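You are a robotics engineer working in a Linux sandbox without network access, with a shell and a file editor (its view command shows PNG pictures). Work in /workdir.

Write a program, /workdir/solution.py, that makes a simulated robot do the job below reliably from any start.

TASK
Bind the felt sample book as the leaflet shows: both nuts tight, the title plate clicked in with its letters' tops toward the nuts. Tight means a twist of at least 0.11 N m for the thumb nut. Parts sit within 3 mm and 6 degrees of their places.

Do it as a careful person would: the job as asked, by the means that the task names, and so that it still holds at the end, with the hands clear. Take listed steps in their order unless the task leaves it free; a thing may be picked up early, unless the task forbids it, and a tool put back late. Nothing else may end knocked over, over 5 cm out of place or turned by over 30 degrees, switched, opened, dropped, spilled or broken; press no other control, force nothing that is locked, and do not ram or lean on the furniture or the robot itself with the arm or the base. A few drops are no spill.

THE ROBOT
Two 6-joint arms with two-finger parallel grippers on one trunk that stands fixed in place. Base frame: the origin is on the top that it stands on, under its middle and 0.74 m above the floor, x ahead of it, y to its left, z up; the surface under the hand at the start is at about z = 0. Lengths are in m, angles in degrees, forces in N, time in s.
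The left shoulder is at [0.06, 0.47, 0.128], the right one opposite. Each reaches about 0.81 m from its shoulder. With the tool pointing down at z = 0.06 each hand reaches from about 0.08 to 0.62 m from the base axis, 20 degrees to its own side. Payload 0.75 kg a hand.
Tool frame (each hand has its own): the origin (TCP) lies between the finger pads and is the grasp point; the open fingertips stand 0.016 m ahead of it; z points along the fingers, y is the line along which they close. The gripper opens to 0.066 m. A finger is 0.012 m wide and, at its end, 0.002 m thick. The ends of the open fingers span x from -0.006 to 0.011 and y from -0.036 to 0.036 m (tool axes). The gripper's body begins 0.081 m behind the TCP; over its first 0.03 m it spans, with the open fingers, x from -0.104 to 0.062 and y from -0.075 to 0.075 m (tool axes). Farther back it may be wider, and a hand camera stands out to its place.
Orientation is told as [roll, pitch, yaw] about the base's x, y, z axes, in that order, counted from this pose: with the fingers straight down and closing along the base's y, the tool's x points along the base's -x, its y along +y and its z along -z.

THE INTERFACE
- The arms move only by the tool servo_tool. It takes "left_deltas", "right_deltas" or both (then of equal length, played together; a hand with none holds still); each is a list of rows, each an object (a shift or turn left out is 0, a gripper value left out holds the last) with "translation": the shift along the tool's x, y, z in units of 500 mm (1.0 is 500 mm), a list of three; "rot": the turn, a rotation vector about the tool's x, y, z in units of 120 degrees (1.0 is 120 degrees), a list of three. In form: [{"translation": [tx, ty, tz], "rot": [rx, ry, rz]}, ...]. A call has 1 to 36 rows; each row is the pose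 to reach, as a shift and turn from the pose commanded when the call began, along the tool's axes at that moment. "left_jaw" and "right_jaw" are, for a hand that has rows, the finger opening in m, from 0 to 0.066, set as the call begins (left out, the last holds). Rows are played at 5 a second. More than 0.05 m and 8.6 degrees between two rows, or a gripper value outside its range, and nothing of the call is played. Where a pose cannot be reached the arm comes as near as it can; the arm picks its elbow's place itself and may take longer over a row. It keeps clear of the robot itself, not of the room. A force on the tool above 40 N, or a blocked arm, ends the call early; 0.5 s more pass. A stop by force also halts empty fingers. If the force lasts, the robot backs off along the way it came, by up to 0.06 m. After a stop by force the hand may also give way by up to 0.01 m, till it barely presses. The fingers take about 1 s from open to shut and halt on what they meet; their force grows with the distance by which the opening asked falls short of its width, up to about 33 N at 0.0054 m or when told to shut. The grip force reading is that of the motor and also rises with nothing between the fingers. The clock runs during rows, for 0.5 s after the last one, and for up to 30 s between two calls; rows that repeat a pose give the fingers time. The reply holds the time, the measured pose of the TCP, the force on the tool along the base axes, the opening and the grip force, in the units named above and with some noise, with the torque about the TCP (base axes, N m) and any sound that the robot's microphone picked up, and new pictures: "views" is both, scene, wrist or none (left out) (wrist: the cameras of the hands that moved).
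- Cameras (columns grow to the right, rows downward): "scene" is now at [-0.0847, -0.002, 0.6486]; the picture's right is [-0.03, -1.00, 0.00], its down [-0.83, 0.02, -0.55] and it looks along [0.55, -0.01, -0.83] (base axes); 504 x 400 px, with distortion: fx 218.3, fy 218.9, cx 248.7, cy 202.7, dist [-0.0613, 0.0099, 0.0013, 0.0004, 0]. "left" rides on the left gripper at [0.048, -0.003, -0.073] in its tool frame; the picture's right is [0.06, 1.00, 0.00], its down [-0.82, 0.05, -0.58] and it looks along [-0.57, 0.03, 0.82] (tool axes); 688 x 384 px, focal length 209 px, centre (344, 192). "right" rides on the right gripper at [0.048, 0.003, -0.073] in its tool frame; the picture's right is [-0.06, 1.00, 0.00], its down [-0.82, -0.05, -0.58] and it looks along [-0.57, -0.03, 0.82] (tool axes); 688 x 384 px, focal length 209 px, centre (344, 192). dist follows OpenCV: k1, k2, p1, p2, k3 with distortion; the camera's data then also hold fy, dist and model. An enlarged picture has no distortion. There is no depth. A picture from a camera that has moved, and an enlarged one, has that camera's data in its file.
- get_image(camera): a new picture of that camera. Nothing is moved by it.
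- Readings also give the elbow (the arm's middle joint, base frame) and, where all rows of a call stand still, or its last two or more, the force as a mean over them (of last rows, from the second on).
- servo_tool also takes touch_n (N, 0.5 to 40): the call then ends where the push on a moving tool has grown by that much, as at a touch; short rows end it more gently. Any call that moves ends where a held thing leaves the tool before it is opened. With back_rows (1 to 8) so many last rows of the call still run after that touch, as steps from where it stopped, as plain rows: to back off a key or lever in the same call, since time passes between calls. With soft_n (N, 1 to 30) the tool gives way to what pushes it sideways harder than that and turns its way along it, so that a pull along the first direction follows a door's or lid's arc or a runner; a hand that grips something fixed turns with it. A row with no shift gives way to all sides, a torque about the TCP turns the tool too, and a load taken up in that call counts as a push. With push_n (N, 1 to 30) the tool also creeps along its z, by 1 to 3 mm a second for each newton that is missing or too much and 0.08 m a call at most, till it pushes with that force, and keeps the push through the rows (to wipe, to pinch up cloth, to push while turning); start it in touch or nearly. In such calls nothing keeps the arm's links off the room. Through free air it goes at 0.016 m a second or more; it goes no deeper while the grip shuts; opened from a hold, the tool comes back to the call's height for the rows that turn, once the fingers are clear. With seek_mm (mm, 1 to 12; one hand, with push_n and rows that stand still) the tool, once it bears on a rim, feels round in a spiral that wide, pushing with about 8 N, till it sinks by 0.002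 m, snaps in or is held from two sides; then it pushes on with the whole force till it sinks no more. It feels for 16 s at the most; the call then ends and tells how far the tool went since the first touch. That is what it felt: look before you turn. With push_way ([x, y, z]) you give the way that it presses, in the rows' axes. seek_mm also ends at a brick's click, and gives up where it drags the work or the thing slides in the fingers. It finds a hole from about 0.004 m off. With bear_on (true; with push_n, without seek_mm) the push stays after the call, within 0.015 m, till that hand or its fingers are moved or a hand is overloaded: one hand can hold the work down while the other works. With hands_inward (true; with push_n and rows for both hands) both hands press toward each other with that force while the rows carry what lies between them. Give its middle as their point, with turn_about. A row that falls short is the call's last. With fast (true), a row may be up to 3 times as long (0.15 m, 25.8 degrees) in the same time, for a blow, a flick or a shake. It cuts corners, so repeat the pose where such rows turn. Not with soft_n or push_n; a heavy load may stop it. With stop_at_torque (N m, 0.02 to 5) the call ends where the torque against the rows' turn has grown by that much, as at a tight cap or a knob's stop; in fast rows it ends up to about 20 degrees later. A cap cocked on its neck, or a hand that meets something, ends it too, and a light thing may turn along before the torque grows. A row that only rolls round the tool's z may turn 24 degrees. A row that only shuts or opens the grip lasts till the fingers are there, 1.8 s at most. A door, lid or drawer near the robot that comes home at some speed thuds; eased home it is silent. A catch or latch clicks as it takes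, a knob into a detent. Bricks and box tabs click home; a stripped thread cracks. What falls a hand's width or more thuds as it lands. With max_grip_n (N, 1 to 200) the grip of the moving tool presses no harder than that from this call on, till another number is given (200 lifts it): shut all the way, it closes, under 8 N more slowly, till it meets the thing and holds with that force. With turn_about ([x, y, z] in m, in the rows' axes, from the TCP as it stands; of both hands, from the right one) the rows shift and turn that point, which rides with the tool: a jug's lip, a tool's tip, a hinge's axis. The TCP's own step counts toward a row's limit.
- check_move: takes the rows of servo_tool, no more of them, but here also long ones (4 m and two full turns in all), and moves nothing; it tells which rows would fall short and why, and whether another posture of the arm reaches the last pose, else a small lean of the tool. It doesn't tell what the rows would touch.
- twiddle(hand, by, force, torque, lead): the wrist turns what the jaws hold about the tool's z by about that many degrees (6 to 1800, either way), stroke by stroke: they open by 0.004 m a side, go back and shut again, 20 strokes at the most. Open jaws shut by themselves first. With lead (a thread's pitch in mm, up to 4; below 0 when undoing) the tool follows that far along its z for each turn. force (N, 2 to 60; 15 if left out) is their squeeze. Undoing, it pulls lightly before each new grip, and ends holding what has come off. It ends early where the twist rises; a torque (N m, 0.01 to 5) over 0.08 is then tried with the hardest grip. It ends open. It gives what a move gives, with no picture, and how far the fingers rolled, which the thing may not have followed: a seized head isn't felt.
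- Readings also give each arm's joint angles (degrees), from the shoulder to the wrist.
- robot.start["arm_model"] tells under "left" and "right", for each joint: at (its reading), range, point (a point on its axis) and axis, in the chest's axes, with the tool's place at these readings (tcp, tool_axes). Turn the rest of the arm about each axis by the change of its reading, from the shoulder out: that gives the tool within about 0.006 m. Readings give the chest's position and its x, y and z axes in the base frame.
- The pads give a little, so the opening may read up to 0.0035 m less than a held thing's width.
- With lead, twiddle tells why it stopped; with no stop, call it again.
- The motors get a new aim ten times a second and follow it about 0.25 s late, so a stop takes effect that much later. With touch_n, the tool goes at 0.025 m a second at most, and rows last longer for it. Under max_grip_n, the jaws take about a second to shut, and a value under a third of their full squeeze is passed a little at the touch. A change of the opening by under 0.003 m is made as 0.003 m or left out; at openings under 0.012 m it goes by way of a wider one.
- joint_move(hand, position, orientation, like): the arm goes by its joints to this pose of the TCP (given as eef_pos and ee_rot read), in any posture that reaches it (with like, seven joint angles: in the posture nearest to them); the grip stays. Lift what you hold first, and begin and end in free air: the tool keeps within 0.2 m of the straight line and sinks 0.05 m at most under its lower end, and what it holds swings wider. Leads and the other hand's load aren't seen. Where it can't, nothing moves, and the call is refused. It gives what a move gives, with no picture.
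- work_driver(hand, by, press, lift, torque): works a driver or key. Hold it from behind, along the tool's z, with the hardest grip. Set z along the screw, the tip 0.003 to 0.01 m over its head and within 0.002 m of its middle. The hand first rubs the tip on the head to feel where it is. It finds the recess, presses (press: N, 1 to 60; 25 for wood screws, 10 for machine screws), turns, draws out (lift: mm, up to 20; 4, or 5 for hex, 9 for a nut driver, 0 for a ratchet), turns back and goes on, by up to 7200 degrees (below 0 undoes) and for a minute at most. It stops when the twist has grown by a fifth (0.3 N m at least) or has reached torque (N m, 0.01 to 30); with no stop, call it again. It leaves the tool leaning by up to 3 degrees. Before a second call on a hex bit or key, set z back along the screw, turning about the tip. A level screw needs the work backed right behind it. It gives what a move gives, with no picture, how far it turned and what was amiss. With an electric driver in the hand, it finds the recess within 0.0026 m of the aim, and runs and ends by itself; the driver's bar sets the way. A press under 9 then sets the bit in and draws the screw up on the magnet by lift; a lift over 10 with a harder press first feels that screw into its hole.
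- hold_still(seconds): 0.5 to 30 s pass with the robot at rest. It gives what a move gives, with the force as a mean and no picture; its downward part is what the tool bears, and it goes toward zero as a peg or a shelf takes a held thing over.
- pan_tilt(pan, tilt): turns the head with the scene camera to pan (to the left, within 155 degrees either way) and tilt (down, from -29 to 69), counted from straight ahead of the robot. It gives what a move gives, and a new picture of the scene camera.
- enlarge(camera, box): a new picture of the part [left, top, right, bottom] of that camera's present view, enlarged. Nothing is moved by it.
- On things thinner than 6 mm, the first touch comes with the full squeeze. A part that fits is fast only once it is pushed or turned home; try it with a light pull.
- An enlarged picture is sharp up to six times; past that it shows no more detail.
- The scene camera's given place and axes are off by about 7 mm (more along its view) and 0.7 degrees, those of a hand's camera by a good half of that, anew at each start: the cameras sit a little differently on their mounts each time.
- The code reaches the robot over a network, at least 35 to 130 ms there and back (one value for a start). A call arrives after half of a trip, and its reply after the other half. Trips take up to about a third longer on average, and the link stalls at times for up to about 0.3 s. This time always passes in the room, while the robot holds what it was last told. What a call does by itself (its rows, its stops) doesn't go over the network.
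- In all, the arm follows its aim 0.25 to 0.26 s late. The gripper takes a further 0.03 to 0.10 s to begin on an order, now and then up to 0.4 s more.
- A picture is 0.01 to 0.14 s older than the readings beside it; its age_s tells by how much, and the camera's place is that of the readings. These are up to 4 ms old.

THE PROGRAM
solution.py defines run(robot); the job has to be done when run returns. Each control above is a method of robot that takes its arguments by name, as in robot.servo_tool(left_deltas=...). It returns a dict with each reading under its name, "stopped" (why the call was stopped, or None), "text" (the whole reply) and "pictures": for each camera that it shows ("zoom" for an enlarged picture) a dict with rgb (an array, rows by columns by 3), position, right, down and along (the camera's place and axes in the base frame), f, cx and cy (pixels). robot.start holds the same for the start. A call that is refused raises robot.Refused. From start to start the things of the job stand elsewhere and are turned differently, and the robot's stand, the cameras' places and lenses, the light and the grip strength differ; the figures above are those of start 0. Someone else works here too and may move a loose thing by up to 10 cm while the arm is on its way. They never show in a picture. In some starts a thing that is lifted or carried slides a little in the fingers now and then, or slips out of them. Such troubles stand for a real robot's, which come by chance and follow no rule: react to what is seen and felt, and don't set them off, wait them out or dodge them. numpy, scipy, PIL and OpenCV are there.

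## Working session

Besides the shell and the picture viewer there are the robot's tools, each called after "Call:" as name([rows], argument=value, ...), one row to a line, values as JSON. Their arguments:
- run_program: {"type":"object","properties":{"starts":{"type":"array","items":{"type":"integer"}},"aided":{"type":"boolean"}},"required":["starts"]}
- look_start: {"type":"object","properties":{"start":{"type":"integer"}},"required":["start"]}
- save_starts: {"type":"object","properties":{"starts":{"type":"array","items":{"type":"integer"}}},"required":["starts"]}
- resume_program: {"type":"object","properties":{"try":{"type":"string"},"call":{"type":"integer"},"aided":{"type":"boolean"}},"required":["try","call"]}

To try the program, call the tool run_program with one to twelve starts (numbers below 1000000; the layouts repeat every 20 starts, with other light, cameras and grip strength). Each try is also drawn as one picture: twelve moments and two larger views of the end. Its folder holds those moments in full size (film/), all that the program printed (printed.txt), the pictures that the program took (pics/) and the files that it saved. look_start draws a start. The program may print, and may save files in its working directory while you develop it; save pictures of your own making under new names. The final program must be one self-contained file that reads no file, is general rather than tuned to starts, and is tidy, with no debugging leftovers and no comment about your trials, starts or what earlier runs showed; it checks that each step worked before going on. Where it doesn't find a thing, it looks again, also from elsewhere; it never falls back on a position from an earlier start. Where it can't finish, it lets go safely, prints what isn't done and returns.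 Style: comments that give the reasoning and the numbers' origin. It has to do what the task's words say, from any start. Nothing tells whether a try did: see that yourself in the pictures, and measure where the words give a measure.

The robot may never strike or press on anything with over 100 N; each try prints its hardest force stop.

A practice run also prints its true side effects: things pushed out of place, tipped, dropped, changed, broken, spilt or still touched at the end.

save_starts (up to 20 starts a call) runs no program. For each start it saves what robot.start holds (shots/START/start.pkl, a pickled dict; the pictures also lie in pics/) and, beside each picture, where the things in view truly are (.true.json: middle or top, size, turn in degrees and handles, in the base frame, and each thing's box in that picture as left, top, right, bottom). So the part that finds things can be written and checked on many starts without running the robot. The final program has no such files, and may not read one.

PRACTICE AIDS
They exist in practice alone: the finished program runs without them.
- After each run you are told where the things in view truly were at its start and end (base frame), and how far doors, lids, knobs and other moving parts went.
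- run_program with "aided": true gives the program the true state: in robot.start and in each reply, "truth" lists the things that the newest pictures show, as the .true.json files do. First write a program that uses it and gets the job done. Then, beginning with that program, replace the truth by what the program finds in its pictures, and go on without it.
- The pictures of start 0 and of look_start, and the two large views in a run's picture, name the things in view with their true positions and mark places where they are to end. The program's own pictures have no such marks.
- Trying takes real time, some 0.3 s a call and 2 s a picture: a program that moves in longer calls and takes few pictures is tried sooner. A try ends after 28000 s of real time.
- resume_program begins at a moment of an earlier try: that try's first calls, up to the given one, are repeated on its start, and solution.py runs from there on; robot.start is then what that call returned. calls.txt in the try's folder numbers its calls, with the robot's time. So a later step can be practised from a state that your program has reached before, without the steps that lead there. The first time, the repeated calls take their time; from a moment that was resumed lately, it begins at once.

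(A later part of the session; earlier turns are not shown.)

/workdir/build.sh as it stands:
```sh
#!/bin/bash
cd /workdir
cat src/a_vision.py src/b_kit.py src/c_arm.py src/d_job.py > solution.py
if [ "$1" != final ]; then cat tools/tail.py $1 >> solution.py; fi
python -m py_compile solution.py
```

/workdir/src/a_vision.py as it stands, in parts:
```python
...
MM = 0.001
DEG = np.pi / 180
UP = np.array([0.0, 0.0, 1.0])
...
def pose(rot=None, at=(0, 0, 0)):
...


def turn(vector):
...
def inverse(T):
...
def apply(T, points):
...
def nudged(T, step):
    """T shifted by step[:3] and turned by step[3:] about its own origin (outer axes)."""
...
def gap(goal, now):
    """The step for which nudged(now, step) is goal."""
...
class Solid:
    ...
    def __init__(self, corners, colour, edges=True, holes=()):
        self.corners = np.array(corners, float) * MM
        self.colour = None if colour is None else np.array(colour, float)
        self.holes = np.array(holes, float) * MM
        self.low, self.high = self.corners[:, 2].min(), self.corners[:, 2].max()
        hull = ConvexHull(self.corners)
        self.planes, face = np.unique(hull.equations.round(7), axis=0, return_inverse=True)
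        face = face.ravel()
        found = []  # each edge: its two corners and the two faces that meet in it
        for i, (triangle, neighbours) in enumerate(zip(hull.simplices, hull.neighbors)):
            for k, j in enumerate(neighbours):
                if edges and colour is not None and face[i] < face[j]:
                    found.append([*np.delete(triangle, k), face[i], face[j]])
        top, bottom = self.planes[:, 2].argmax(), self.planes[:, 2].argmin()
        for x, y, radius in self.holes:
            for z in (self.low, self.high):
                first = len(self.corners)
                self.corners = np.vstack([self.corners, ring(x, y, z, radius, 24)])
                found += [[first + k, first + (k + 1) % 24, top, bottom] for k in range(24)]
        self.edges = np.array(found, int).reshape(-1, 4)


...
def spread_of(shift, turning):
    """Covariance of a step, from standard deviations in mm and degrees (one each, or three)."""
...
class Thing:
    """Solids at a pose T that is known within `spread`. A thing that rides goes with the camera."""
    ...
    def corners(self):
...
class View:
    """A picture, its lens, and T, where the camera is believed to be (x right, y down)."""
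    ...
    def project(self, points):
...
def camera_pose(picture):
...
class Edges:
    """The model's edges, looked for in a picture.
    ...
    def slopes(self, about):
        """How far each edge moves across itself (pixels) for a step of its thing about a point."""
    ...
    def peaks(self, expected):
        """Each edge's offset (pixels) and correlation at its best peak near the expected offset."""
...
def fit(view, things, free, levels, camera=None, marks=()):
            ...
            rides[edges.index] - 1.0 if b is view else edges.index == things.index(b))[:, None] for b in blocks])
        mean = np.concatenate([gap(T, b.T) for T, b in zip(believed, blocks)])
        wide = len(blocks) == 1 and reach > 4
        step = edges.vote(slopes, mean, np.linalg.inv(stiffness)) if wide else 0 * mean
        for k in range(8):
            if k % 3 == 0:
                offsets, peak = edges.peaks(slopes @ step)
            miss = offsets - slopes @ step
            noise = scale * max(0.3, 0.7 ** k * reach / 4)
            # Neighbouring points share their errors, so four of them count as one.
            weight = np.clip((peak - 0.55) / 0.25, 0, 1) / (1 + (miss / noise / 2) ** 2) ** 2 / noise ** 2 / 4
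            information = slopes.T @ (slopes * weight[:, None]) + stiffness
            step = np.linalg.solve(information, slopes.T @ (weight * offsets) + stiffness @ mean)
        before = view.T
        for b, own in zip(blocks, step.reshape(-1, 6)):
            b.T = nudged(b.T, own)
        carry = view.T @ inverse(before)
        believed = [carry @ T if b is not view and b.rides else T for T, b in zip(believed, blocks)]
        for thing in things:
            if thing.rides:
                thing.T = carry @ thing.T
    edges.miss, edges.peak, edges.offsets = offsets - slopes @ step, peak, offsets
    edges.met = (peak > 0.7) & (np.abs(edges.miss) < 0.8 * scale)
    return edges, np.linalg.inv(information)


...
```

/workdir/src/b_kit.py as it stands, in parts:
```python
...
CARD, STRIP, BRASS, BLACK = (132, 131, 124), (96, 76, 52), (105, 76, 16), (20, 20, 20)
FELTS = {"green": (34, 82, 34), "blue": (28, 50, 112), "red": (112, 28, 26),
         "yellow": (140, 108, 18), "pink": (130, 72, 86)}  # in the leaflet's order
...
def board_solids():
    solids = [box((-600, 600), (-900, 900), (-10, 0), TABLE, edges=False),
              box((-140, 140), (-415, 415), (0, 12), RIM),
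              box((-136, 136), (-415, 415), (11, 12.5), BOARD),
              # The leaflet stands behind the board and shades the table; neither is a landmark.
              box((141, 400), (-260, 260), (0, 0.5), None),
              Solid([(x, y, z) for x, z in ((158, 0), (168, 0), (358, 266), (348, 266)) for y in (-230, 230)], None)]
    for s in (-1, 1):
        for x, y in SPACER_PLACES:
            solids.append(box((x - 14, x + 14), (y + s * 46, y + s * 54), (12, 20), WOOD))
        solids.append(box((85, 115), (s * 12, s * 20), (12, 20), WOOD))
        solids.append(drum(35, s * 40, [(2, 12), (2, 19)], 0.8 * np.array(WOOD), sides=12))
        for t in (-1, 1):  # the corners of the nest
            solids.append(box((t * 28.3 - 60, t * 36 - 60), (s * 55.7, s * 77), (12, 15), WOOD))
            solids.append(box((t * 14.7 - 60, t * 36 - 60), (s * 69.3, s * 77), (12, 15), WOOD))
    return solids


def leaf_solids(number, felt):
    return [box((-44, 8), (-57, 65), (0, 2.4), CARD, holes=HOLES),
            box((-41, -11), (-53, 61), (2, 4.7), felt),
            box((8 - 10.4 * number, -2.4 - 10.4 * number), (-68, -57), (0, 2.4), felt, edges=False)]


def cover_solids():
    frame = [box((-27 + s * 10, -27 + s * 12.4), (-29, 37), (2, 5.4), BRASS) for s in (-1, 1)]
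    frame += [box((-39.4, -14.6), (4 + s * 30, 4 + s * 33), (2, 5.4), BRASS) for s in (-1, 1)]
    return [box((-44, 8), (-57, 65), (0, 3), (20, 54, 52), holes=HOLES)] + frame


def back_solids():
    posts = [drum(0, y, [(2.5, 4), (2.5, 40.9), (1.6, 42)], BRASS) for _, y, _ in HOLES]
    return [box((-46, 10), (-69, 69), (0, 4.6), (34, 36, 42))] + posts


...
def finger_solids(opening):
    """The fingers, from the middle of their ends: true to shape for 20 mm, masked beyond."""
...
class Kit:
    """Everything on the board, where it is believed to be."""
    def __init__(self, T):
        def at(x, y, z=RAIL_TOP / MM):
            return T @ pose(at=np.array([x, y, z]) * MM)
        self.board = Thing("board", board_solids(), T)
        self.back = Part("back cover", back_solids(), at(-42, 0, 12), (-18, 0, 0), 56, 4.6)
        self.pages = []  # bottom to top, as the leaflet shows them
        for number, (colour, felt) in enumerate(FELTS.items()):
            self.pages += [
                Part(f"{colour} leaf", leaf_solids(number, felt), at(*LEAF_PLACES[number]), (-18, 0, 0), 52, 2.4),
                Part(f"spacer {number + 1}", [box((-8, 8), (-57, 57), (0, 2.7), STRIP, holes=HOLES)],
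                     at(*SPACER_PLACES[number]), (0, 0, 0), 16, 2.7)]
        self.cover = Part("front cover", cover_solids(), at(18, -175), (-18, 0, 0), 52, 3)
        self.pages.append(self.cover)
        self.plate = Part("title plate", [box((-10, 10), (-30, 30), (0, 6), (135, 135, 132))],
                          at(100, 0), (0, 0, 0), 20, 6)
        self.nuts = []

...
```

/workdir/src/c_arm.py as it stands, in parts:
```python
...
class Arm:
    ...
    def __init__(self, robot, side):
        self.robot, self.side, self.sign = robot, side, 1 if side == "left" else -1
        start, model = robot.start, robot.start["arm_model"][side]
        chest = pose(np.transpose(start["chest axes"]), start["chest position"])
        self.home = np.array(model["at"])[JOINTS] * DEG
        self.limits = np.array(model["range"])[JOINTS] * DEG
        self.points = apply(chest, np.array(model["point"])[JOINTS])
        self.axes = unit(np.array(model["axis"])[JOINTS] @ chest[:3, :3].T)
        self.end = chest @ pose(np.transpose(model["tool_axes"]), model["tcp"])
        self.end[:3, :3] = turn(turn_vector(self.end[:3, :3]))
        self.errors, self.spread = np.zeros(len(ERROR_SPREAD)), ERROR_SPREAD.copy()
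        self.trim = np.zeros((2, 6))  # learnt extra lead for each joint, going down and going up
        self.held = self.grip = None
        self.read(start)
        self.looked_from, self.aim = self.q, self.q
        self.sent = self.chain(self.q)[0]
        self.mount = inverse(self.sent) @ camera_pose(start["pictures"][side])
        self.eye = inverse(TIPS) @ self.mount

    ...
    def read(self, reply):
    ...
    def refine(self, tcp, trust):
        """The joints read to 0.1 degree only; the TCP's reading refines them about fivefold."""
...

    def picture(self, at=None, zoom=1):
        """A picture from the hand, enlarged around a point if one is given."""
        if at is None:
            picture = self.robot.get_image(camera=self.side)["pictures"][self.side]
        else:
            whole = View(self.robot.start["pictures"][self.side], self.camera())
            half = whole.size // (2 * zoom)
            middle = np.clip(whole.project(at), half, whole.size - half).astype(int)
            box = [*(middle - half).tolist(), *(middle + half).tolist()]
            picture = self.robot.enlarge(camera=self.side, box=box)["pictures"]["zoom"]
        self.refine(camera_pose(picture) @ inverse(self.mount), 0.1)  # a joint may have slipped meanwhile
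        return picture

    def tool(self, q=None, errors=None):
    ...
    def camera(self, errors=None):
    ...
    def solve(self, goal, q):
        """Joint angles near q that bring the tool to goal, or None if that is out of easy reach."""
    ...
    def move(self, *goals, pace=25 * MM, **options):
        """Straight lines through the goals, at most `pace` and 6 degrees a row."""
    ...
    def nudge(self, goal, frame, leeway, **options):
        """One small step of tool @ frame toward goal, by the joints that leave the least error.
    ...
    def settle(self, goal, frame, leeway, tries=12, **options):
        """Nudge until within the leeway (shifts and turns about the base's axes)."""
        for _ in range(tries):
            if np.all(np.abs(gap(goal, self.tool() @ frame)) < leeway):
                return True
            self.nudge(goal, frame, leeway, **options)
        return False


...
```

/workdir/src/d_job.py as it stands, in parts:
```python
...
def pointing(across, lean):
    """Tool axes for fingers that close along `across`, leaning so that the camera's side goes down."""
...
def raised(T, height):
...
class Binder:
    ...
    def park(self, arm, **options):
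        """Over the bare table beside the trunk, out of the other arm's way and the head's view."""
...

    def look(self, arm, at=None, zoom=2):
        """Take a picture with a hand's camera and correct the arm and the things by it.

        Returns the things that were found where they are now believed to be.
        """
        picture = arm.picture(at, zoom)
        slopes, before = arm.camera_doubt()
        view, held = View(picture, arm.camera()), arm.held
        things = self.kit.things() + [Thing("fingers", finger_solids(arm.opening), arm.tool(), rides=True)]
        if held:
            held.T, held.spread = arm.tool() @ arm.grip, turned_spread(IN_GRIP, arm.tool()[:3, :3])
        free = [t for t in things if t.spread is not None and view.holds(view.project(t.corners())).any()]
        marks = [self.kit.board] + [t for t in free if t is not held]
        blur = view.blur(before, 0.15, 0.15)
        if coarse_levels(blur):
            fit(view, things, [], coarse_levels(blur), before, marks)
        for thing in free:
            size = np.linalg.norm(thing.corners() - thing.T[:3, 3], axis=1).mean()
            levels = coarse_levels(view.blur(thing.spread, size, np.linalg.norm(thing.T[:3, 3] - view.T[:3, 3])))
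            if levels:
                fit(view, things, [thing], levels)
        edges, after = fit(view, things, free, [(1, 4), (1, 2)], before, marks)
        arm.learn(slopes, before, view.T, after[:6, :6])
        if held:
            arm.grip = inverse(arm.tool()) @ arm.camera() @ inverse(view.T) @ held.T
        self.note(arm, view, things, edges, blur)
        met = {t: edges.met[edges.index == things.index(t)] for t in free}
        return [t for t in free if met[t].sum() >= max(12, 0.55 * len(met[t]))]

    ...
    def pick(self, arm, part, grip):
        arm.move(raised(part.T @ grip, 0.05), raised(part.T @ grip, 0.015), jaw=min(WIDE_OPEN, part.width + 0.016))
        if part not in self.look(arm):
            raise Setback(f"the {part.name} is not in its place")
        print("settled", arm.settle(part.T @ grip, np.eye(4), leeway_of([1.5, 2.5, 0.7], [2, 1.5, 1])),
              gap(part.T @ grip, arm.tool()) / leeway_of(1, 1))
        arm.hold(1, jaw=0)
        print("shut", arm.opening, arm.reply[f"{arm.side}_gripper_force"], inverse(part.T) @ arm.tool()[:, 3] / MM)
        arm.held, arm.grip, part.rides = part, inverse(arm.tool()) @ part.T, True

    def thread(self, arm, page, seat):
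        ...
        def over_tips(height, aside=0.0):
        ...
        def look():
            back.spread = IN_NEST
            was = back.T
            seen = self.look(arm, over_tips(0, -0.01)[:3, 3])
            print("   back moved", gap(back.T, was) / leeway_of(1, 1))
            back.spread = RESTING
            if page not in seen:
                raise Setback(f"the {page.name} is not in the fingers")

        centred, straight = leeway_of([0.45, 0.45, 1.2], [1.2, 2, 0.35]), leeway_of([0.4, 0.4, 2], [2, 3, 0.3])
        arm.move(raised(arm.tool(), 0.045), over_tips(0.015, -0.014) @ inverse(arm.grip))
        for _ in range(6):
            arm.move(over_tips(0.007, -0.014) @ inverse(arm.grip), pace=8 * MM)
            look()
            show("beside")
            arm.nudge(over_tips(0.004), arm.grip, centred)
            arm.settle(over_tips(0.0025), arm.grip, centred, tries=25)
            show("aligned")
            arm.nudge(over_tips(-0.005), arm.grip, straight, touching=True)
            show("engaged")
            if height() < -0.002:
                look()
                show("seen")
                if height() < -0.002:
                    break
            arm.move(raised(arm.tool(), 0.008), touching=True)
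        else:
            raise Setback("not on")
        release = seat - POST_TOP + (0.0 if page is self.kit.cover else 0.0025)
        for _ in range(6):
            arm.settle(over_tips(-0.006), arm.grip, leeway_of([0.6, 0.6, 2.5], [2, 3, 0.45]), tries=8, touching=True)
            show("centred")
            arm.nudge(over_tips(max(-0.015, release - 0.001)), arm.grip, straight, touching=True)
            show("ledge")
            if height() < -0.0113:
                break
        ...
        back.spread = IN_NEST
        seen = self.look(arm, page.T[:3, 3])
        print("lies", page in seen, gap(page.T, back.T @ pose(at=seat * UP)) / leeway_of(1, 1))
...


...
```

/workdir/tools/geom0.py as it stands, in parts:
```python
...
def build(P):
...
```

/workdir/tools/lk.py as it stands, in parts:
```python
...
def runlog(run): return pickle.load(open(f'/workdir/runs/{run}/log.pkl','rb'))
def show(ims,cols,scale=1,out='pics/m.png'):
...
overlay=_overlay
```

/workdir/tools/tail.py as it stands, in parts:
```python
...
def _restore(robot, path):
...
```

Call:
resume_program(try="013_start0", call=57)

```text
start 0: the program ran to its end; ended at 81 s after 6 calls; force stops 0; side effects: none; picture: runs/014_start0/film.png
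truly, at the start (base frame, m): green sample leaf middle [0.275, 0.164, 0.022], turned -90.0 degrees; spacer strip middle [0.275, 0.325, 0.022], turned -90.0 degrees; blue sample leaf middle [0.455, -0.186, 0.022], turned -90.0 degrees; spacer strip middle [0.365, 0.325, 0.022], turned -90.0 degrees; red sample leaf middle [0.455, 0.164, 0.022], turned -90.0 degrees; spacer strip middle [0.455, 0.325, 0.022], turned -90.0 degrees; yellow sample leaf middle [0.275, -0.186, 0.022], turned -90.0 degrees; spacer strip middle [0.275, -0.345, 0.022], turned -90.0 degrees; pink sample leaf middle [0.365, 0.164, 0.022], turned -90.0 degrees; spacer strip middle [0.365, -0.345, 0.022], turned -90.0 degrees; front cover middle [0.365, -0.181, 0.023], turned -90.0 degrees; thumb nut middle [0.43, 0.059, 0.019], turned 75.0 degrees; thumb nut middle [0.388, 0.02, 0.019], turned -176.0 degrees; title plate middle [0.465, -0.01, 0.023], turned -90.0 degrees; back cover middle [0.305, -0.01, 0.033], turned -90.0 degrees; sample book kit board middle [0.365, -0.01, 0.01], turned -90.0 degrees
truly, at the end (base frame, m): green sample leaf middle [0.306, -0.011, 0.019], turned -90.0 degrees; spacer strip middle [0.275, 0.325, 0.022], turned -90.0 degrees; blue sample leaf middle [0.455, -0.186, 0.022], turned -90.0 degrees; spacer strip middle [0.365, 0.325, 0.022], turned -90.0 degrees; red sample leaf middle [0.455, 0.164, 0.022], turned -90.0 degrees; spacer strip middle [0.455, 0.325, 0.022], turned -90.0 degrees; yellow sample leaf middle [0.275, -0.186, 0.022], turned -90.0 degrees; spacer strip middle [0.275, -0.345, 0.022], turned -90.0 degrees; pink sample leaf middle [0.365, 0.164, 0.022], turned -90.0 degrees; spacer strip middle [0.365, -0.345, 0.022], turned -90.0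 degrees; front cover middle [0.365, -0.181, 0.023], turned -90.0 degrees; thumb nut middle [0.43, 0.059, 0.019], turned 75.0 degrees; thumb nut middle [0.388, 0.02, 0.019], turned -176.0 degrees; title plate middle [0.465, -0.01, 0.023], turned -90.0 degrees; back cover middle [0.306, -0.011, 0.033], turned -90.0 degrees; sample book kit board middle [0.365, -0.01, 0.01], turned -90.0 degrees
[244, 0, 444, 300] (384, 688, 3) 267.0 344.0 245.8
[244, 0, 444, 384] (384, 688, 3) 208.6 344.0 192.0
[152, 0, 536, 384] (384, 688, 3) 208.6 344.0 192.0
[244, 50, 444, 250] (384, 688, 3) 400.4 344.0 272.6
  look 0 call 63 left blur 2.3 met 0.72 of 448 back cover:7/7
Traceback (most recent call last):
  File "solution.py", line 991, in run
    _run(_Logged(robot))
    ~~~~^^^^^^^^^^^^^^^^
  File "solution.py", line 1010, in _run
    views(L, k.pages[1], (0, -10, 0))
    ~~~~~^^^^^^^^^^^^^^^^^^^^^^^^^^^^
  File "solution.py", line 1009, in views
    b.look(arm, apply(part.T, np.array(at)*MM+[0,arm.sign*0.02,0]))
    ~~~~~~^^^^^^^^^^^^^^^^^^^^^^^^^^^^^^^^^^^^^^^^^^^^^^^^^^^^^^^^^
  File "solution.py", line 797, in look
    picture = arm.picture(at, zoom)
  File "solution.py", line 578, in picture
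    whole = View(self.robot.start["pictures"][self.side], self.camera())
                 ~~~~~~~~~~~~~~~~~~~~~~~~~~~~^^^^^^^^^^^
KeyError: 'left'

real 3 cpu 1
```

```bash
cd /workdir; python - <<'E'
p='src/c_arm.py'; s=open(p).read()
a=s.index("    def picture(self, at=None, zoom=1):"); b=s.index("        self.refine(camera_pose(picture)")
s=s[:a]+'''    def picture(self, around=None):
        """A picture from the hand, enlarged up to threefold around the points if any are given."""
        if around is None:
            picture = self.robot.get_image(camera=self.side)["pictures"][self.side]
        else:
            self.field.T, size = self.camera(), self.field.size
            pixels = self.field.project(around)
            half = size / 2 * np.clip(np.max((np.ptp(pixels, axis=0) + 30) / size), 1 / 3, 1)
            middle = np.clip((pixels.min(0) + pixels.max(0)) / 2, half, size - half)
            box = np.r_[middle - half, middle + half].round().astype(int).tolist()
            picture = self.robot.enlarge(camera=self.side, box=box)["pictures"]["zoom"]
'''+s[b:]
s=s.replace('''        self.mount = inverse(self.sent) @ camera_pose(start["pictures"][side])
''','''        self.field = View(start["pictures"][side], camera_pose(start["pictures"][side]))
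        self.mount = inverse(self.sent) @ self.field.T
''')
open(p,'w').write(s)
p='src/d_job.py'; s=open(p).read()
s=s.replace("def look(self, arm, at=None, zoom=2):","def look(self, arm, around=None):").replace("arm.picture(at, zoom)","arm.picture(around)")
open(p,'w').write(s)
E
cat > /tmp/x2.py <<'E'
def _run(robot):
    b = _restore(robot, "/workdir/runs/013_start0/state0057.pkl")
    L, R = b.arms
    for a in b.arms: a.field = View({"rgb": np.zeros((384,688,3)), "f":208.6, "cx":344, "cy":192}, None)
    k = b.kit
    def views(arm, part, at):
        for lean, yaw, h in ((0, 0, 0.02), (30, 0, 0.03), (20, -60*arm.sign, 0.03), (20, 50*arm.sign, 0.03)):
            g = pose(turn(UP*yaw*DEG) @ pointing(np.array([arm.sign*1.,0,0]), lean*DEG), apply(part.T, np.array(at)*MM) + [0,0,h])
            try: arm.move(raised(arm.tool(),0.02), g, jaw=0.066)
            except Setback as e: print(e); continue
            b.look(arm)
            b.look(arm, part.corners())
    views(L, k.pages[1], (0, -10, 0))
    views(L, k.pages[8], (-18, -10, 0))
    b.park(L)
    views(R, k.cover, (-18, 10, 0))
    g = pose(pointing(np.array([-1.,0,0]), 30*DEG), k.plate.T[:3,3] + [0,-0.02,0.03])
    R.move(raised(R.tool(),0.03), g); b.look(R); b.look(R, k.plate.corners())
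    g = pose(turn(UP*-55*DEG)@pointing(np.array([-1.,0,0]), 30*DEG), k.plate.T[:3,3] + [-0.02,-0.02,0.03])
    R.move(g); b.look(R); b.look(R, k.plate.corners())
E
./build.sh /tmp/x2.py
```

```text
(no output)
```

Call:
resume_program(try="013_start0", call=57)

```text
start 0: the program ran to its end; ended at 134 s after 43 calls; force stops 0; side effects: none; picture: runs/015_start0/film.png
truly, at the start (base frame, m): green sample leaf middle [0.275, 0.164, 0.022], turned -90.0 degrees; spacer strip middle [0.275, 0.325, 0.022], turned -90.0 degrees; blue sample leaf middle [0.455, -0.186, 0.022], turned -90.0 degrees; spacer strip middle [0.365, 0.325, 0.022], turned -90.0 degrees; red sample leaf middle [0.455, 0.164, 0.022], turned -90.0 degrees; spacer strip middle [0.455, 0.325, 0.022], turned -90.0 degrees; yellow sample leaf middle [0.275, -0.186, 0.022], turned -90.0 degrees; spacer strip middle [0.275, -0.345, 0.022], turned -90.0 degrees; pink sample leaf middle [0.365, 0.164, 0.022], turned -90.0 degrees; spacer strip middle [0.365, -0.345, 0.022], turned -90.0 degrees; front cover middle [0.365, -0.181, 0.023], turned -90.0 degrees; thumb nut middle [0.43, 0.059, 0.019], turned 75.0 degrees; thumb nut middle [0.388, 0.02, 0.019], turned -176.0 degrees; title plate middle [0.465, -0.01, 0.023], turned -90.0 degrees; back cover middle [0.305, -0.01, 0.033], turned -90.0 degrees; sample book kit board middle [0.365, -0.01, 0.01], turned -90.0 degrees
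truly, at the end (base frame, m): green sample leaf middle [0.306, -0.011, 0.019], turned -90.0 degrees; spacer strip middle [0.275, 0.325, 0.022], turned -90.0 degrees; blue sample leaf middle [0.455, -0.186, 0.022], turned -90.0 degrees; spacer strip middle [0.365, 0.325, 0.022], turned -90.0 degrees; red sample leaf middle [0.455, 0.164, 0.022], turned -90.0 degrees; spacer strip middle [0.455, 0.325, 0.022], turned -90.0 degrees; yellow sample leaf middle [0.275, -0.186, 0.022], turned -90.0 degrees; spacer strip middle [0.275, -0.345, 0.022], turned -90.0 degrees; pink sample leaf middle [0.365, 0.164, 0.022], turned -90.0 degrees; spacer strip middle [0.365, -0.345, 0.022], turned -90.0 degrees; front cover middle [0.365, -0.181, 0.023], turned -90.0 degrees; thumb nut middle [0.43, 0.059, 0.019], turned 75.0 degrees; thumb nut middle [0.388, 0.02, 0.019], turned -176.0 degrees; title plate middle [0.465, -0.01, 0.023], turned -90.0 degrees; sample book kit board middle [0.365, -0.01, 0.01], turned -90.0 degrees; back cover middle [0.306, -0.011, 0.033], turned -90.0 degrees
  look 0 call 59 left blur 2.3 met 0.74 of 432 back cover:7/7
  look 1 call 60 left blur 0.6 met 0.65 of 433 back cover:0/0
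  look 2 call 62 left blur 2.3 met 0.73 of 415 back cover:1/1
  look 3 call 63 left blur 0.6 met 0.74 of 507 back cover:10/10
  look 4 call 65 left blur 1.8 met 0.88 of 307 back cover:0/0
  look 5 call 66 left blur 1.2 met 0.88 of 443 back cover:0/0
  look 6 call 68 left blur 1.9 met 0.72 of 269 back cover:0/0
  look 7 call 69 left blur 1.2 met 0.78 of 330 back cover:0/0
  look 8 call 71 left blur 1.6 met 0.94 of 622 back cover:33/36
  look 9 call 72 left blur 0.5 met 0.95 of 535 back cover:20/20
  look 10 call 74 left blur 1.5 met 0.93 of 480 back cover:10/10
  look 11 call 75 left blur 0.5 met 0.93 of 503 back cover:13/13
  look 12 call 77 left blur 1.6 met 0.96 of 466 back cover:0/0
  look 13 call 78 left blur 0.7 met 0.94 of 484 back cover:1/1
  look 14 call 80 left blur 1.6 met 0.91 of 371 back cover:13/14
  look 15 call 81 left blur 0.9 met 0.92 of 368 back cover:1/1
  look 16 call 84 right blur 1.7 met 0.92 of 705 back cover:29/30
  look 17 call 85 right blur 0.5 met 0.82 of 533 back cover:16/16
  look 18 call 87 right blur 2.4 met 0.94 of 522 back cover:9/9
  look 19 call 88 right blur 0.5 met 0.91 of 546 back cover:14/14
  look 20 call 90 right blur 2.0 met 0.89 of 505 back cover:0/0
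  look 21 call 91 right blur 0.7 met 0.84 of 529 back cover:2/2
  look 22 call 93 right blur 1.9 met 0.88 of 416 back cover:12/14
  look 23 call 94 right blur 0.9 met 0.74 of 430 back cover:0/0
  look 24 call 96 right blur 2.8 met 0.94 of 251 back cover:2/2
  look 25 call 97 right blur 1.2 met 0.92 of 226 back cover:0/0
  look 26 call 99 right blur 1.8 met 0.89 of 131 back cover:0/0
  look 27 call 100 right blur 2.2 met 0.86 of 222 back cover:0/0
real 30 cpu 5
```

```bash
cd /workdir; python tools/mont.py pics/m.png 2 0.85 1 runs/015_start0/look0{01,07,17,23,25,27}.jpg
```

```text
(no output)
```

View /workdir/pics/m.png

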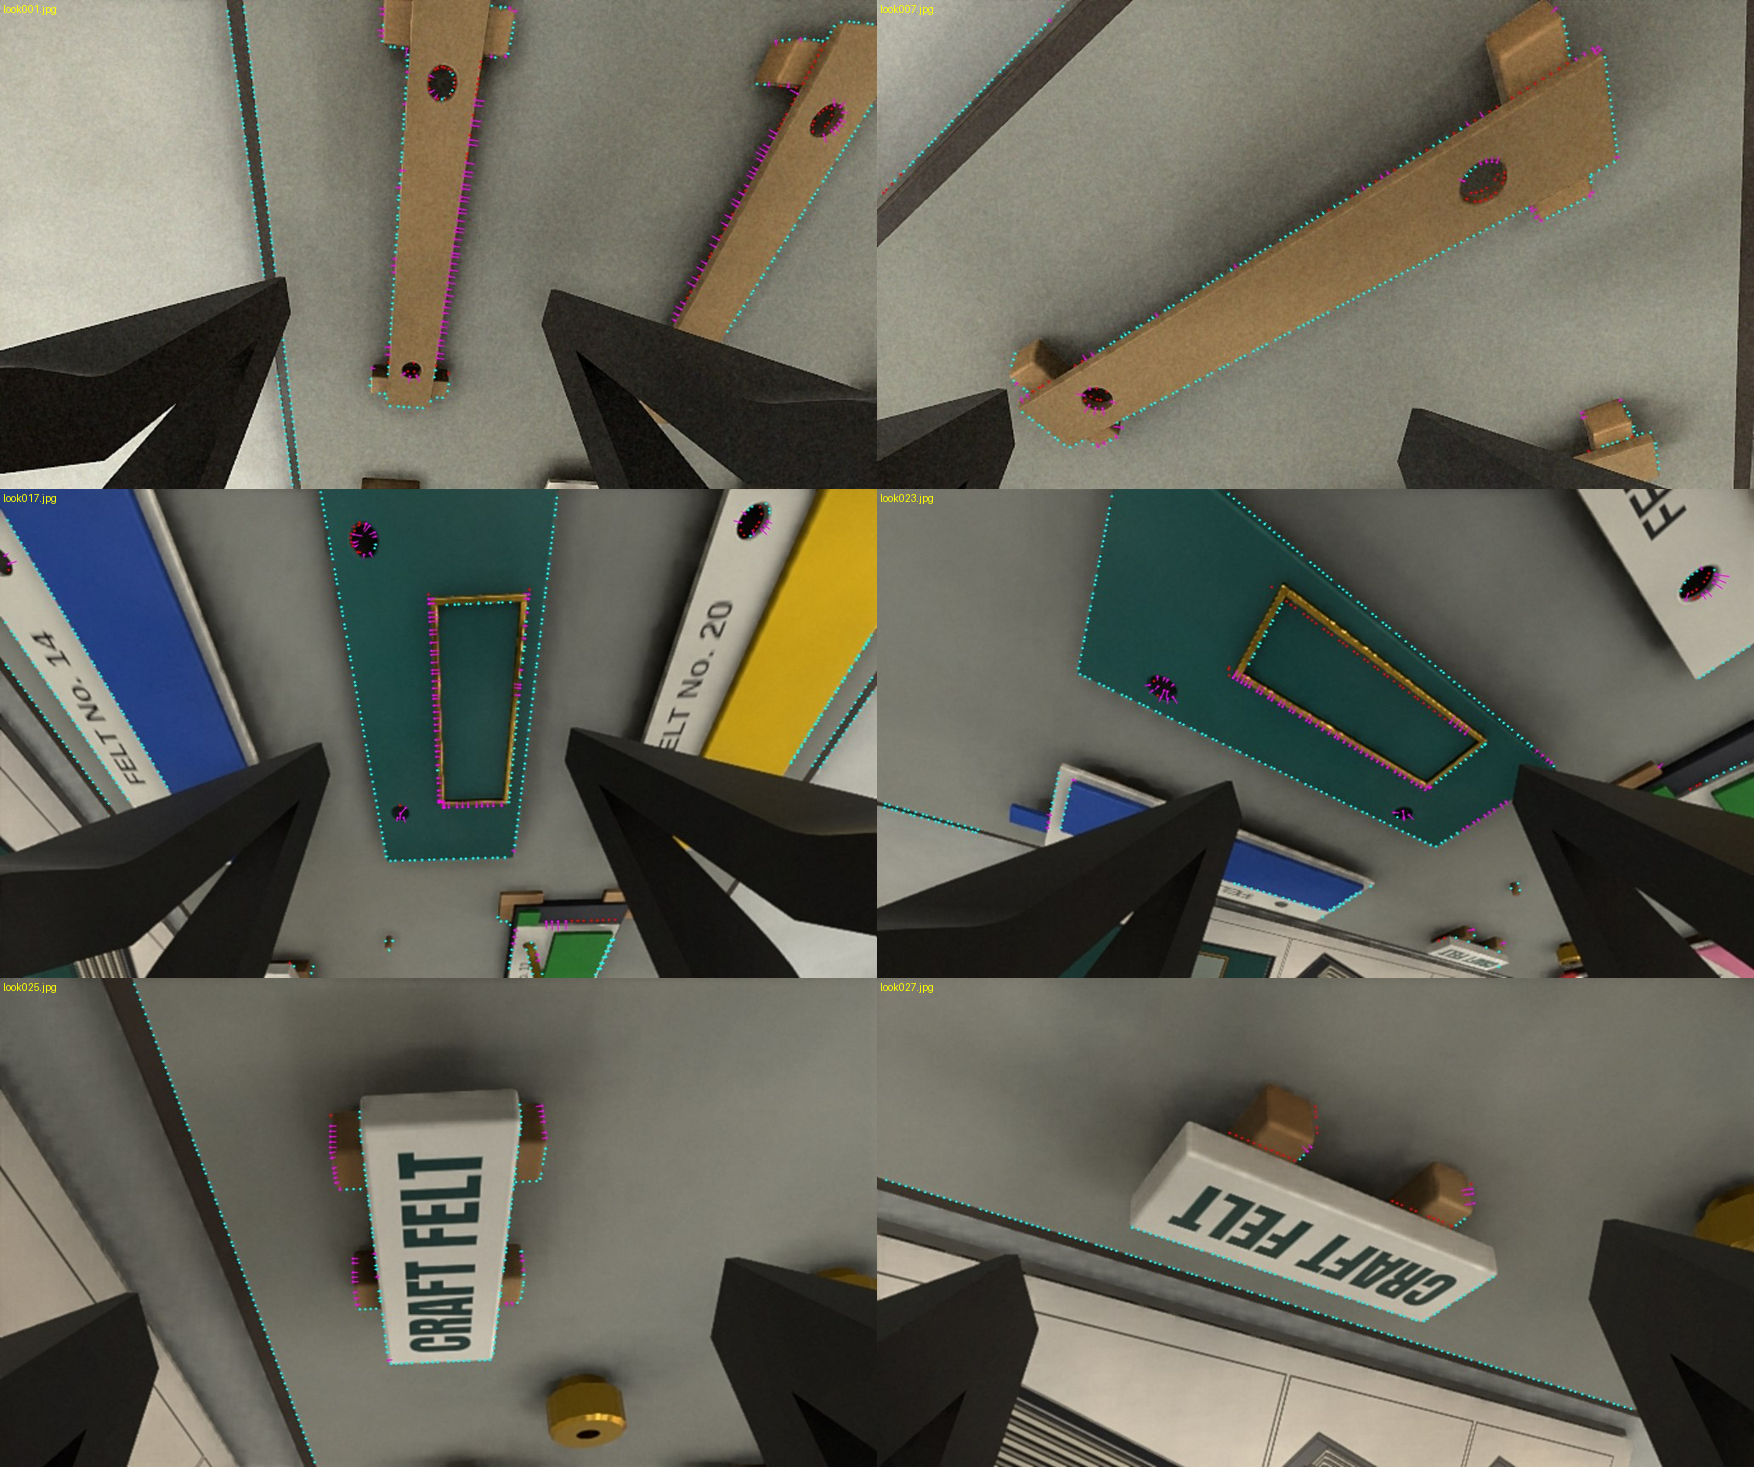

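```bash
cd /workdir; cat >> tools/lk.py <<'E'
def views_of(run):
    L=runlog(run); fs=sorted(f for f in glob.glob(f'/workdir/runs/{run}/pics/*.png') if 'scene' not in f)
    fs=fs[len(fs)-len(L['looks']):]
    out=[]
    for f,l in zip(fs,L['looks']):
        v=View(picture(f),l['T']); assert abs(v.f-l['f'])<1e-6,(f,v.f,l['f'])
        kit=Kit(l['things']['board'])
        for t in kit.things(): t.T=l['things'][t.name]
        out.append((v,kit,Thing('fingers',finger_solids(l['opening']),l['things']['fingers']),l))
    return out
def shape(V,name,build,P,spread=None,levels=((2,4),(1,4),(1,4),(1,3))):
    keys=list(P); n=len(V); spread=spread_of(0.5,0.4) if spread is None else spread
    T0=[l['things'][name] for *_,l in V]
    for scale,reach in levels:
        rows=[];offs=[];ws=[];Es=[];so=build(P); ds=[build({**P,k:P[k]+0.01}) for k in keys]; ths=[]
        for vi,(v,kit,fg,l) in enumerate(V):
            things=kit.things()+[fg]; th=[t for t in things if t.name==name][0]; th.solids=so; ths.append(th); T=th.T
            E=Edges(v,things,[things.index(th)],scale,reach); off,peak=E.peaks(np.zeros(len(E.index)))
            J=E.slopes(T[:3,3]); Jp=np.zeros((len(off),len(keys)))
            for j,s2 in enumerate(ds):
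                for i,tag in enumerate(E.tags):
                    m,a,b=map(int,tag[:3]); c=(s2[m].corners-so[m].corners)/0.01
                    Jp[i,j]=J[i,:3]@T[:3,:3]@(c[a]*(1-tag[3])+c[b]*tag[3])
            A=np.zeros((len(off),6*n)); A[:,6*vi:6*vi+6]=J
            rows.append(np.hstack([A,Jp])); offs.append(off); ws.append(np.clip((peak-0.6)/0.2,0,1)); E.offsets,E.peak,E.miss=off,peak,off; Es.append(E)
        J,off,w0=np.vstack(rows),np.concatenate(offs),np.concatenate(ws); d=np.zeros(J.shape[1])
        pr=block_diag(*[np.linalg.inv(spread)]*n,np.eye(len(keys))*4)
        for it in range(8):
            w=w0/(1+((off-J@d)/scale/1.2)**2)/scale**2; H=J.T@(J*w[:,None])+pr
            d=np.linalg.solve(H,J.T@(w*off)+pr@np.r_[np.concatenate([gap(a,t.T) for a,t in zip(T0,ths)]),np.zeros(len(keys))])
        for i,t in enumerate(ths): t.T=nudged(t.T,d[6*i:6*i+6])
        P={k:P[k]+x for k,x in zip(keys,d[6*n:])}
    print(name,{k:round(float(x),2) for k,x in P.items()},np.sqrt(np.diag(np.linalg.inv(H)))[6*n:],'rms',np.median(np.abs(off)))
    return [overlay(v[0],E,S=1) for v,E in zip(V,Es)]
E
cat > /tmp/q.py <<'E'
import sys; sys.path.insert(0,'tools')
from lk import *
V=views_of('015_start0')
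H=lambda P:[(0,40,P['r']),(0,-40,P['r'])]
a=shape(V[:8],'spacer 1',lambda P:[box((-P['w'],P['w']),(-P['l'],P['l']),(0,P['t']),STRIP,holes=H(P))],dict(w=8,l=57,t=2.7,r=3.1))
b=shape(V[8:16],'pink leaf',lambda P:[box((P['x0'],P['x1']),(P['y0'],65),(0,P['t']),CARD,holes=H(P)),box((P['f0'],P['f1']),(P['g0'],P['g1']),(2,P['tf']),FELTS['pink'])],dict(x0=-44,x1=8,y0=-57,t=2.4,r=3.1,f0=-41,f1=-11,g0=-53,g1=61,tf=4.7))
def cov(P):
    frame = [box((P['cx'] + s * P['a'], P['cx'] + s * P['b']), (P['cy']-P['d'], P['cy']+P['d']), (2, P['h']), BRASS) for s in (-1, 1)]
    frame += [box((P['cx']-P['b'], P['cx']+P['b']), (P['cy'] + s * P['c'], P['cy'] + s * P['d']), (2, P['h']), BRASS) for s in (-1, 1)]
    return [box((-44, 8), (-57, 65), (0, P['t']), (20, 54, 52), holes=H(P))] + frame
c=shape(V[16:24],'front cover',cov,dict(cx=-27,cy=4,a=10.4,b=12,c=30.4,d=32,h=5.4,t=3,r=3.1))
d=shape(V[24:],'title plate',lambda P:[box((-P['w'],P['w']),(-P['l'],P['l']),(0,P['t']),(135,135,132))],dict(w=10,l=30,t=6))
show([a[1],b[1],c[1],c[7]],2)
E
python /tmp/q.py
```

```text
spacer 1 {'w': 8.2, 'l': 57.12, 't': 2.47, 'r': 3.34} [0.03 0.07 0.09 0.03] rms 0.2917845307714593
pink leaf {'x0': -44.29, 'x1': 8.25, 'y0': -57.69, 't': 1.09, 'r': 2.99, 'f0': -41.25, 'f1': -11.03, 'g0': -53.45, 'g1': 61.0, 'tf': 3.82} [0.08 0.06 0.15 0.11 0.03 0.08 0.05 0.17 0.05 0.13] rms 0.12157891399339874
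front cover {'cx': -27.17, 'cy': 4.36, 'a': 10.33, 'b': 12.22, 'c': 30.64, 'd': 32.34, 'h': 5.09, 't': 2.99, 'r': 2.92} [0.03 0.07 0.04 0.03 0.08 0.06 0.1  0.11 0.05] rms 0.1523150215426012
title plate {'w': 10.04, 'l': 30.28, 't': 5.4} [0.05 0.27 0.15] rms 0.08701119699243415
```

View /workdir/pics/m.png

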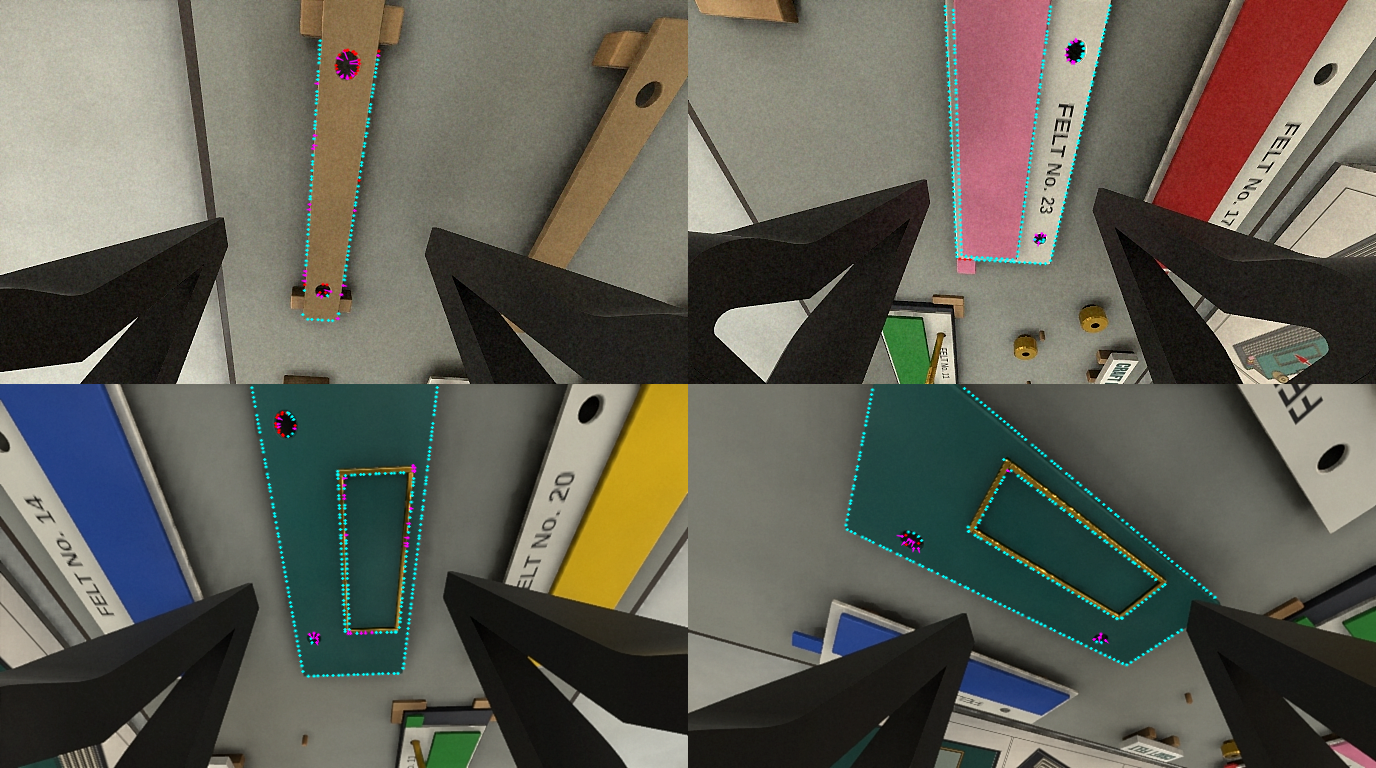

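```bash
cd /workdir; python - <<'E'
p='src/a_vision.py'; s=open(p).read()
a=s.index("        top, bottom = self.planes[:, 2].argmax()"); b=s.index("        self.edges = np.array(found, int)")
s=s[:a]+s[b:]
s=s.replace("        self.low, self.high = self.corners[:, 2].min(), self.corners[:, 2].max()\n","")
s=s.replace("noise = scale * max(0.3, 0.7 ** k * reach / 4)","noise = scale * max(0.4, 0.7 ** k * reach / 4)")
s=s.replace("(np.abs(edges.miss) < 0.8 * scale)","(np.abs(edges.miss) < 1.2 * scale)")
open(p,'w').write(s)
p='src/b_kit.py'; s=open(p).read()
s=s.replace("box((85, 115), (s * 12, s * 20)","box((86, 114), (s * 12, s * 20)")
s=s.replace("box((-44, 8), (-57, 65), (0, 2.4), CARD","box((-44, 8), (-57, 65), (0, 1.9), CARD").replace("(-53, 61), (2, 4.7), felt","(-53, 61), (1.5, 4.4), felt").replace("(-68, -57), (0, 2.4)","(-68, -57), (0, 2)")
s=s.replace("(-27 + s * 10, -27 + s * 12.4), (-29, 37), (2, 5.4)","(-27 + s * 10.3, -27 + s * 12.2), (-28.2, 36.2), (2, 5.1)").replace("(-39.4, -14.6), (4 + s * 30, 4 + s * 33), (2, 5.4)","(-39.2, -14.8), (4 + s * 30.4, 4 + s * 32.2), (2, 5.1)")
s=s.replace("(-18, 0, 0), 52, 2.4)","(-18, 0, 0), 52, 2)").replace("box((-8, 8), (-57, 57), (0, 2.7)","box((-8.1, 8.1), (-57, 57), (0, 2.8)").replace("(0, 0, 0), 16, 2.7)","(0, 0, 0), 16, 3)")
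s=s.replace("(-30, 30), (0, 6), (135","(-30, 30), (0, 5.7), (135").replace("56, 4.6)","56, 5)").replace("(-69, 69), (0, 4.6)","(-69, 69), (0, 4.8)")
open(p,'w').write(s)
p='src/c_arm.py'; s=open(p).read()
s=s.replace('''        """Nudge until within the leeway (shifts and turns about the base's axes)."""''','''        """Nudge until within the leeway (shifts and turns about the base's axes).

        A tilt gets twice its leeway, as mending it takes the joints that scatter most.
        """''').replace("< leeway):\n                return True","< leeway * [1, 1, 1, 2, 2, 1]):\n                return True")
open(p,'w').write(s)
p='src/d_job.py'; s=open(p).read()
s=s.replace("seen = self.look(arm, over_tips(0, -0.01)[:3, 3])","page.T = arm.tool() @ arm.grip\n            seen = self.look(arm, page.corners())")
s=s.replace("seen = self.look(arm, page.T[:3, 3])","seen = self.look(arm, back.corners())")
s=s.replace("arm.nudge(over_tips(0.004), arm.grip, centred)","arm.move(over_tips(0.004) @ inverse(arm.grip), pace=8 * MM)")
s=s.replace("[1.2, 2, 0.35]), leeway_of","[0.8, 1.5, 0.35]), leeway_of").replace("[2, 1.5, 1]))","[1.5, 1, 1]))").replace("[0.6, 0.6, 2.5], [2, 3, 0.45]","[0.6, 0.6, 2.5], [1.2, 2, 0.45]")
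open(p,'w').write(s)
E
./build.sh
```

```text
(no output)
```

Call:
run_program(starts=[0])

```text
start 0: the program ran to its end; ended at 393 s after 295 calls; force stops 0; side effects: none; picture: runs/016_start0/film.png
truly, at the start (base frame, m): green sample leaf middle [0.275, 0.164, 0.022], turned -90.0 degrees; spacer strip middle [0.275, 0.325, 0.022], turned -90.0 degrees; blue sample leaf middle [0.455, -0.186, 0.022], turned -90.0 degrees; spacer strip middle [0.365, 0.325, 0.022], turned -90.0 degrees; red sample leaf middle [0.455, 0.164, 0.022], turned -90.0 degrees; spacer strip middle [0.455, 0.325, 0.022], turned -90.0 degrees; yellow sample leaf middle [0.275, -0.186, 0.022], turned -90.0 degrees; spacer strip middle [0.275, -0.345, 0.022], turned -90.0 degrees; pink sample leaf middle [0.365, 0.164, 0.022], turned -90.0 degrees; spacer strip middle [0.365, -0.345, 0.022], turned -90.0 degrees; front cover middle [0.365, -0.181, 0.023], turned -90.0 degrees; thumb nut middle [0.43, 0.059, 0.019], turned 75.0 degrees; thumb nut middle [0.388, 0.02, 0.019], turned -176.0 degrees; title plate middle [0.465, -0.01, 0.023], turned -90.0 degrees; back cover middle [0.305, -0.01, 0.033], turned -90.0 degrees; sample book kit board middle [0.365, -0.01, 0.01], turned -90.0 degrees
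truly, at the end (base frame, m): green sample leaf middle [0.304, -0.011, 0.019], turned -90.0 degrees; blue sample leaf middle [0.304, -0.011, 0.024], turned -90.0 degrees; spacer strip middle [0.323, -0.009, 0.04], turned -91.0 degrees; red sample leaf middle [0.304, -0.01, 0.029], turned -90.0 degrees; spacer strip middle [0.323, -0.01, 0.03], turned -90.0 degrees; yellow sample leaf middle [0.304, -0.01, 0.034], turned -90.0 degrees; pink sample leaf middle [0.304, -0.01, 0.038], turned -90.0 degrees; front cover middle [0.305, -0.005, 0.043], turned -90.0 degrees; thumb nut middle [0.43, 0.059, 0.019], turned 75.0 degrees; thumb nut middle [0.388, 0.02, 0.019], turned -176.0 degrees; title plate middle [0.465, -0.01, 0.023], turned -90.0 degrees; back cover middle [0.305, -0.009, 0.033], turned -90.0 degrees; sample book kit board middle [0.365, -0.01, 0.01], turned -90.0 degrees; leaflet middle [0.625, -0.039, 0.133], turned -90.0 degrees
45  0.61 -5.24  0.87  0.42  0.09] [-2.6, 4.2, -2.0]
centred [-0.59  0.48 -5.    0.7   0.62  0.12] [2.7, -4.0, 0.5]
ledge [ -0.31   0.3  -17.47   1.41   1.     0.21] [0.7, -0.9, -0.1]
down [ -0.31   0.3  -17.47   1.41   1.     0.21] [0.7, -0.9, -0.1]
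  look 41 call 259 left blur 1.3 met 0.89 of 574 back cover:13/13
lies True [ 0.43  0.75 -0.32  0.32  0.41  0.07]
CHECKPOINT 259 pink leaf
== spacer 5
  look 42 call 261 left blur 1.6 met 0.94 of 364 back cover:4/4
settled True [ 0.03 -0.22  0.06 -0.4  -0.01 -0.3 ]
shut 0.0148 32.6 [   0.02   -2.66   -0.13 1000.  ]
  look 43 call 266 left blur 2.2 met 0.89 of 423 back cover:10/12 spacer 5:80/98
   back moved [ 0.21 -0.18  0.    0.01  0.   -0.11]
beside [-15.91   0.88   4.97   0.51   0.5    0.18] [-2.3, 3.5, -3.2]
aligned [-0.24 -0.27  2.21  0.08  0.43  0.04] [2.4, -2.8, 0.3]
engaged [-0.97 -0.27 -4.12  0.39  0.65  0.06] [2.4, -4.4, -0.6]
  look 44 call 273 left blur 1.1 met 0.94 of 431 back cover:2/2 spacer 5:84/106
   back moved [ 0.09  0.03 -0.    0.    0.    0.04]
seen [-0.02  0.48 -4.06  0.28  0.5  -0.01] [2.4, -4.4, -0.6]
centred [-0.02  0.48 -4.06  0.28  0.5  -0.01] [2.4, -4.4, -0.6]
ledge [ -1.18   0.1  -13.7    0.54   0.59   0.3 ] [-1.6, 1.9, -3.5]
down [ -1.18   0.1  -13.7    0.54   0.59   0.3 ] [-1.6, 1.9, -3.5]
  look 45 call 277 left blur 1.3 met 0.54 of 527 back cover:10/16
lies False [ 0.35 -0.2   0.62  1.44 -0.08 -0.02]
CHECKPOINT 277 spacer 5
== front cover
  look 46 call 280 right blur 1.4 met 0.95 of 377 back cover:2/2
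settled True [-0.27 -0.43 -0.51  1.    0.02  0.02]
shut 0.0508 33.0 [ -17.72    2.89    1.83 1000.  ]
  look 47 call 286 right blur 1.8 met 0.97 of 414 back cover:10/10 front cover:198/203
   back moved [ 0.71  0.47  0.01 -0.02  0.01  0.03]
beside [-14.57  -1.2    5.52  -0.28  -1.1   -0.47] [-2.5, -3.4, -1.9]
aligned [-0.38  0.28  2.63  0.03  0.67  0.04] [0.2, -0.1, -1.3]
engaged [-1.22 -1.08 -8.12 -0.97  1.29  0.05] [-1.4, -2.7, -2.0]
  look 48 call 290 right blur 1.1 met 0.97 of 373 back cover:11/14 front cover:200/208
   back moved [-0.1   0.13  0.01  0.01 -0.    0.01]
seen [-0.91 -1.04 -8.66 -1.04  1.56  0.04] [-1.4, -2.7, -2.0]
centred [-0.16 -0.29 -8.07 -0.75  1.38  0.1 ] [-1.8, -1.7, -0.9]
ledge [ -0.11   0.59 -11.74  -0.94   1.33   0.01] [2.0, 3.5, 1.1]
down [ -0.11   0.59 -11.74  -0.94   1.33   0.01] [2.0, 3.5, 1.1]
  look 49 call 295 right blur 1.3 met 1.00 of 412 back cover:5/7
lies True [ 0.15  0.51 -0.01 -0.19 -1.82  0.08]
CHECKPOINT 295 front cover
real 257 cpu 16
```

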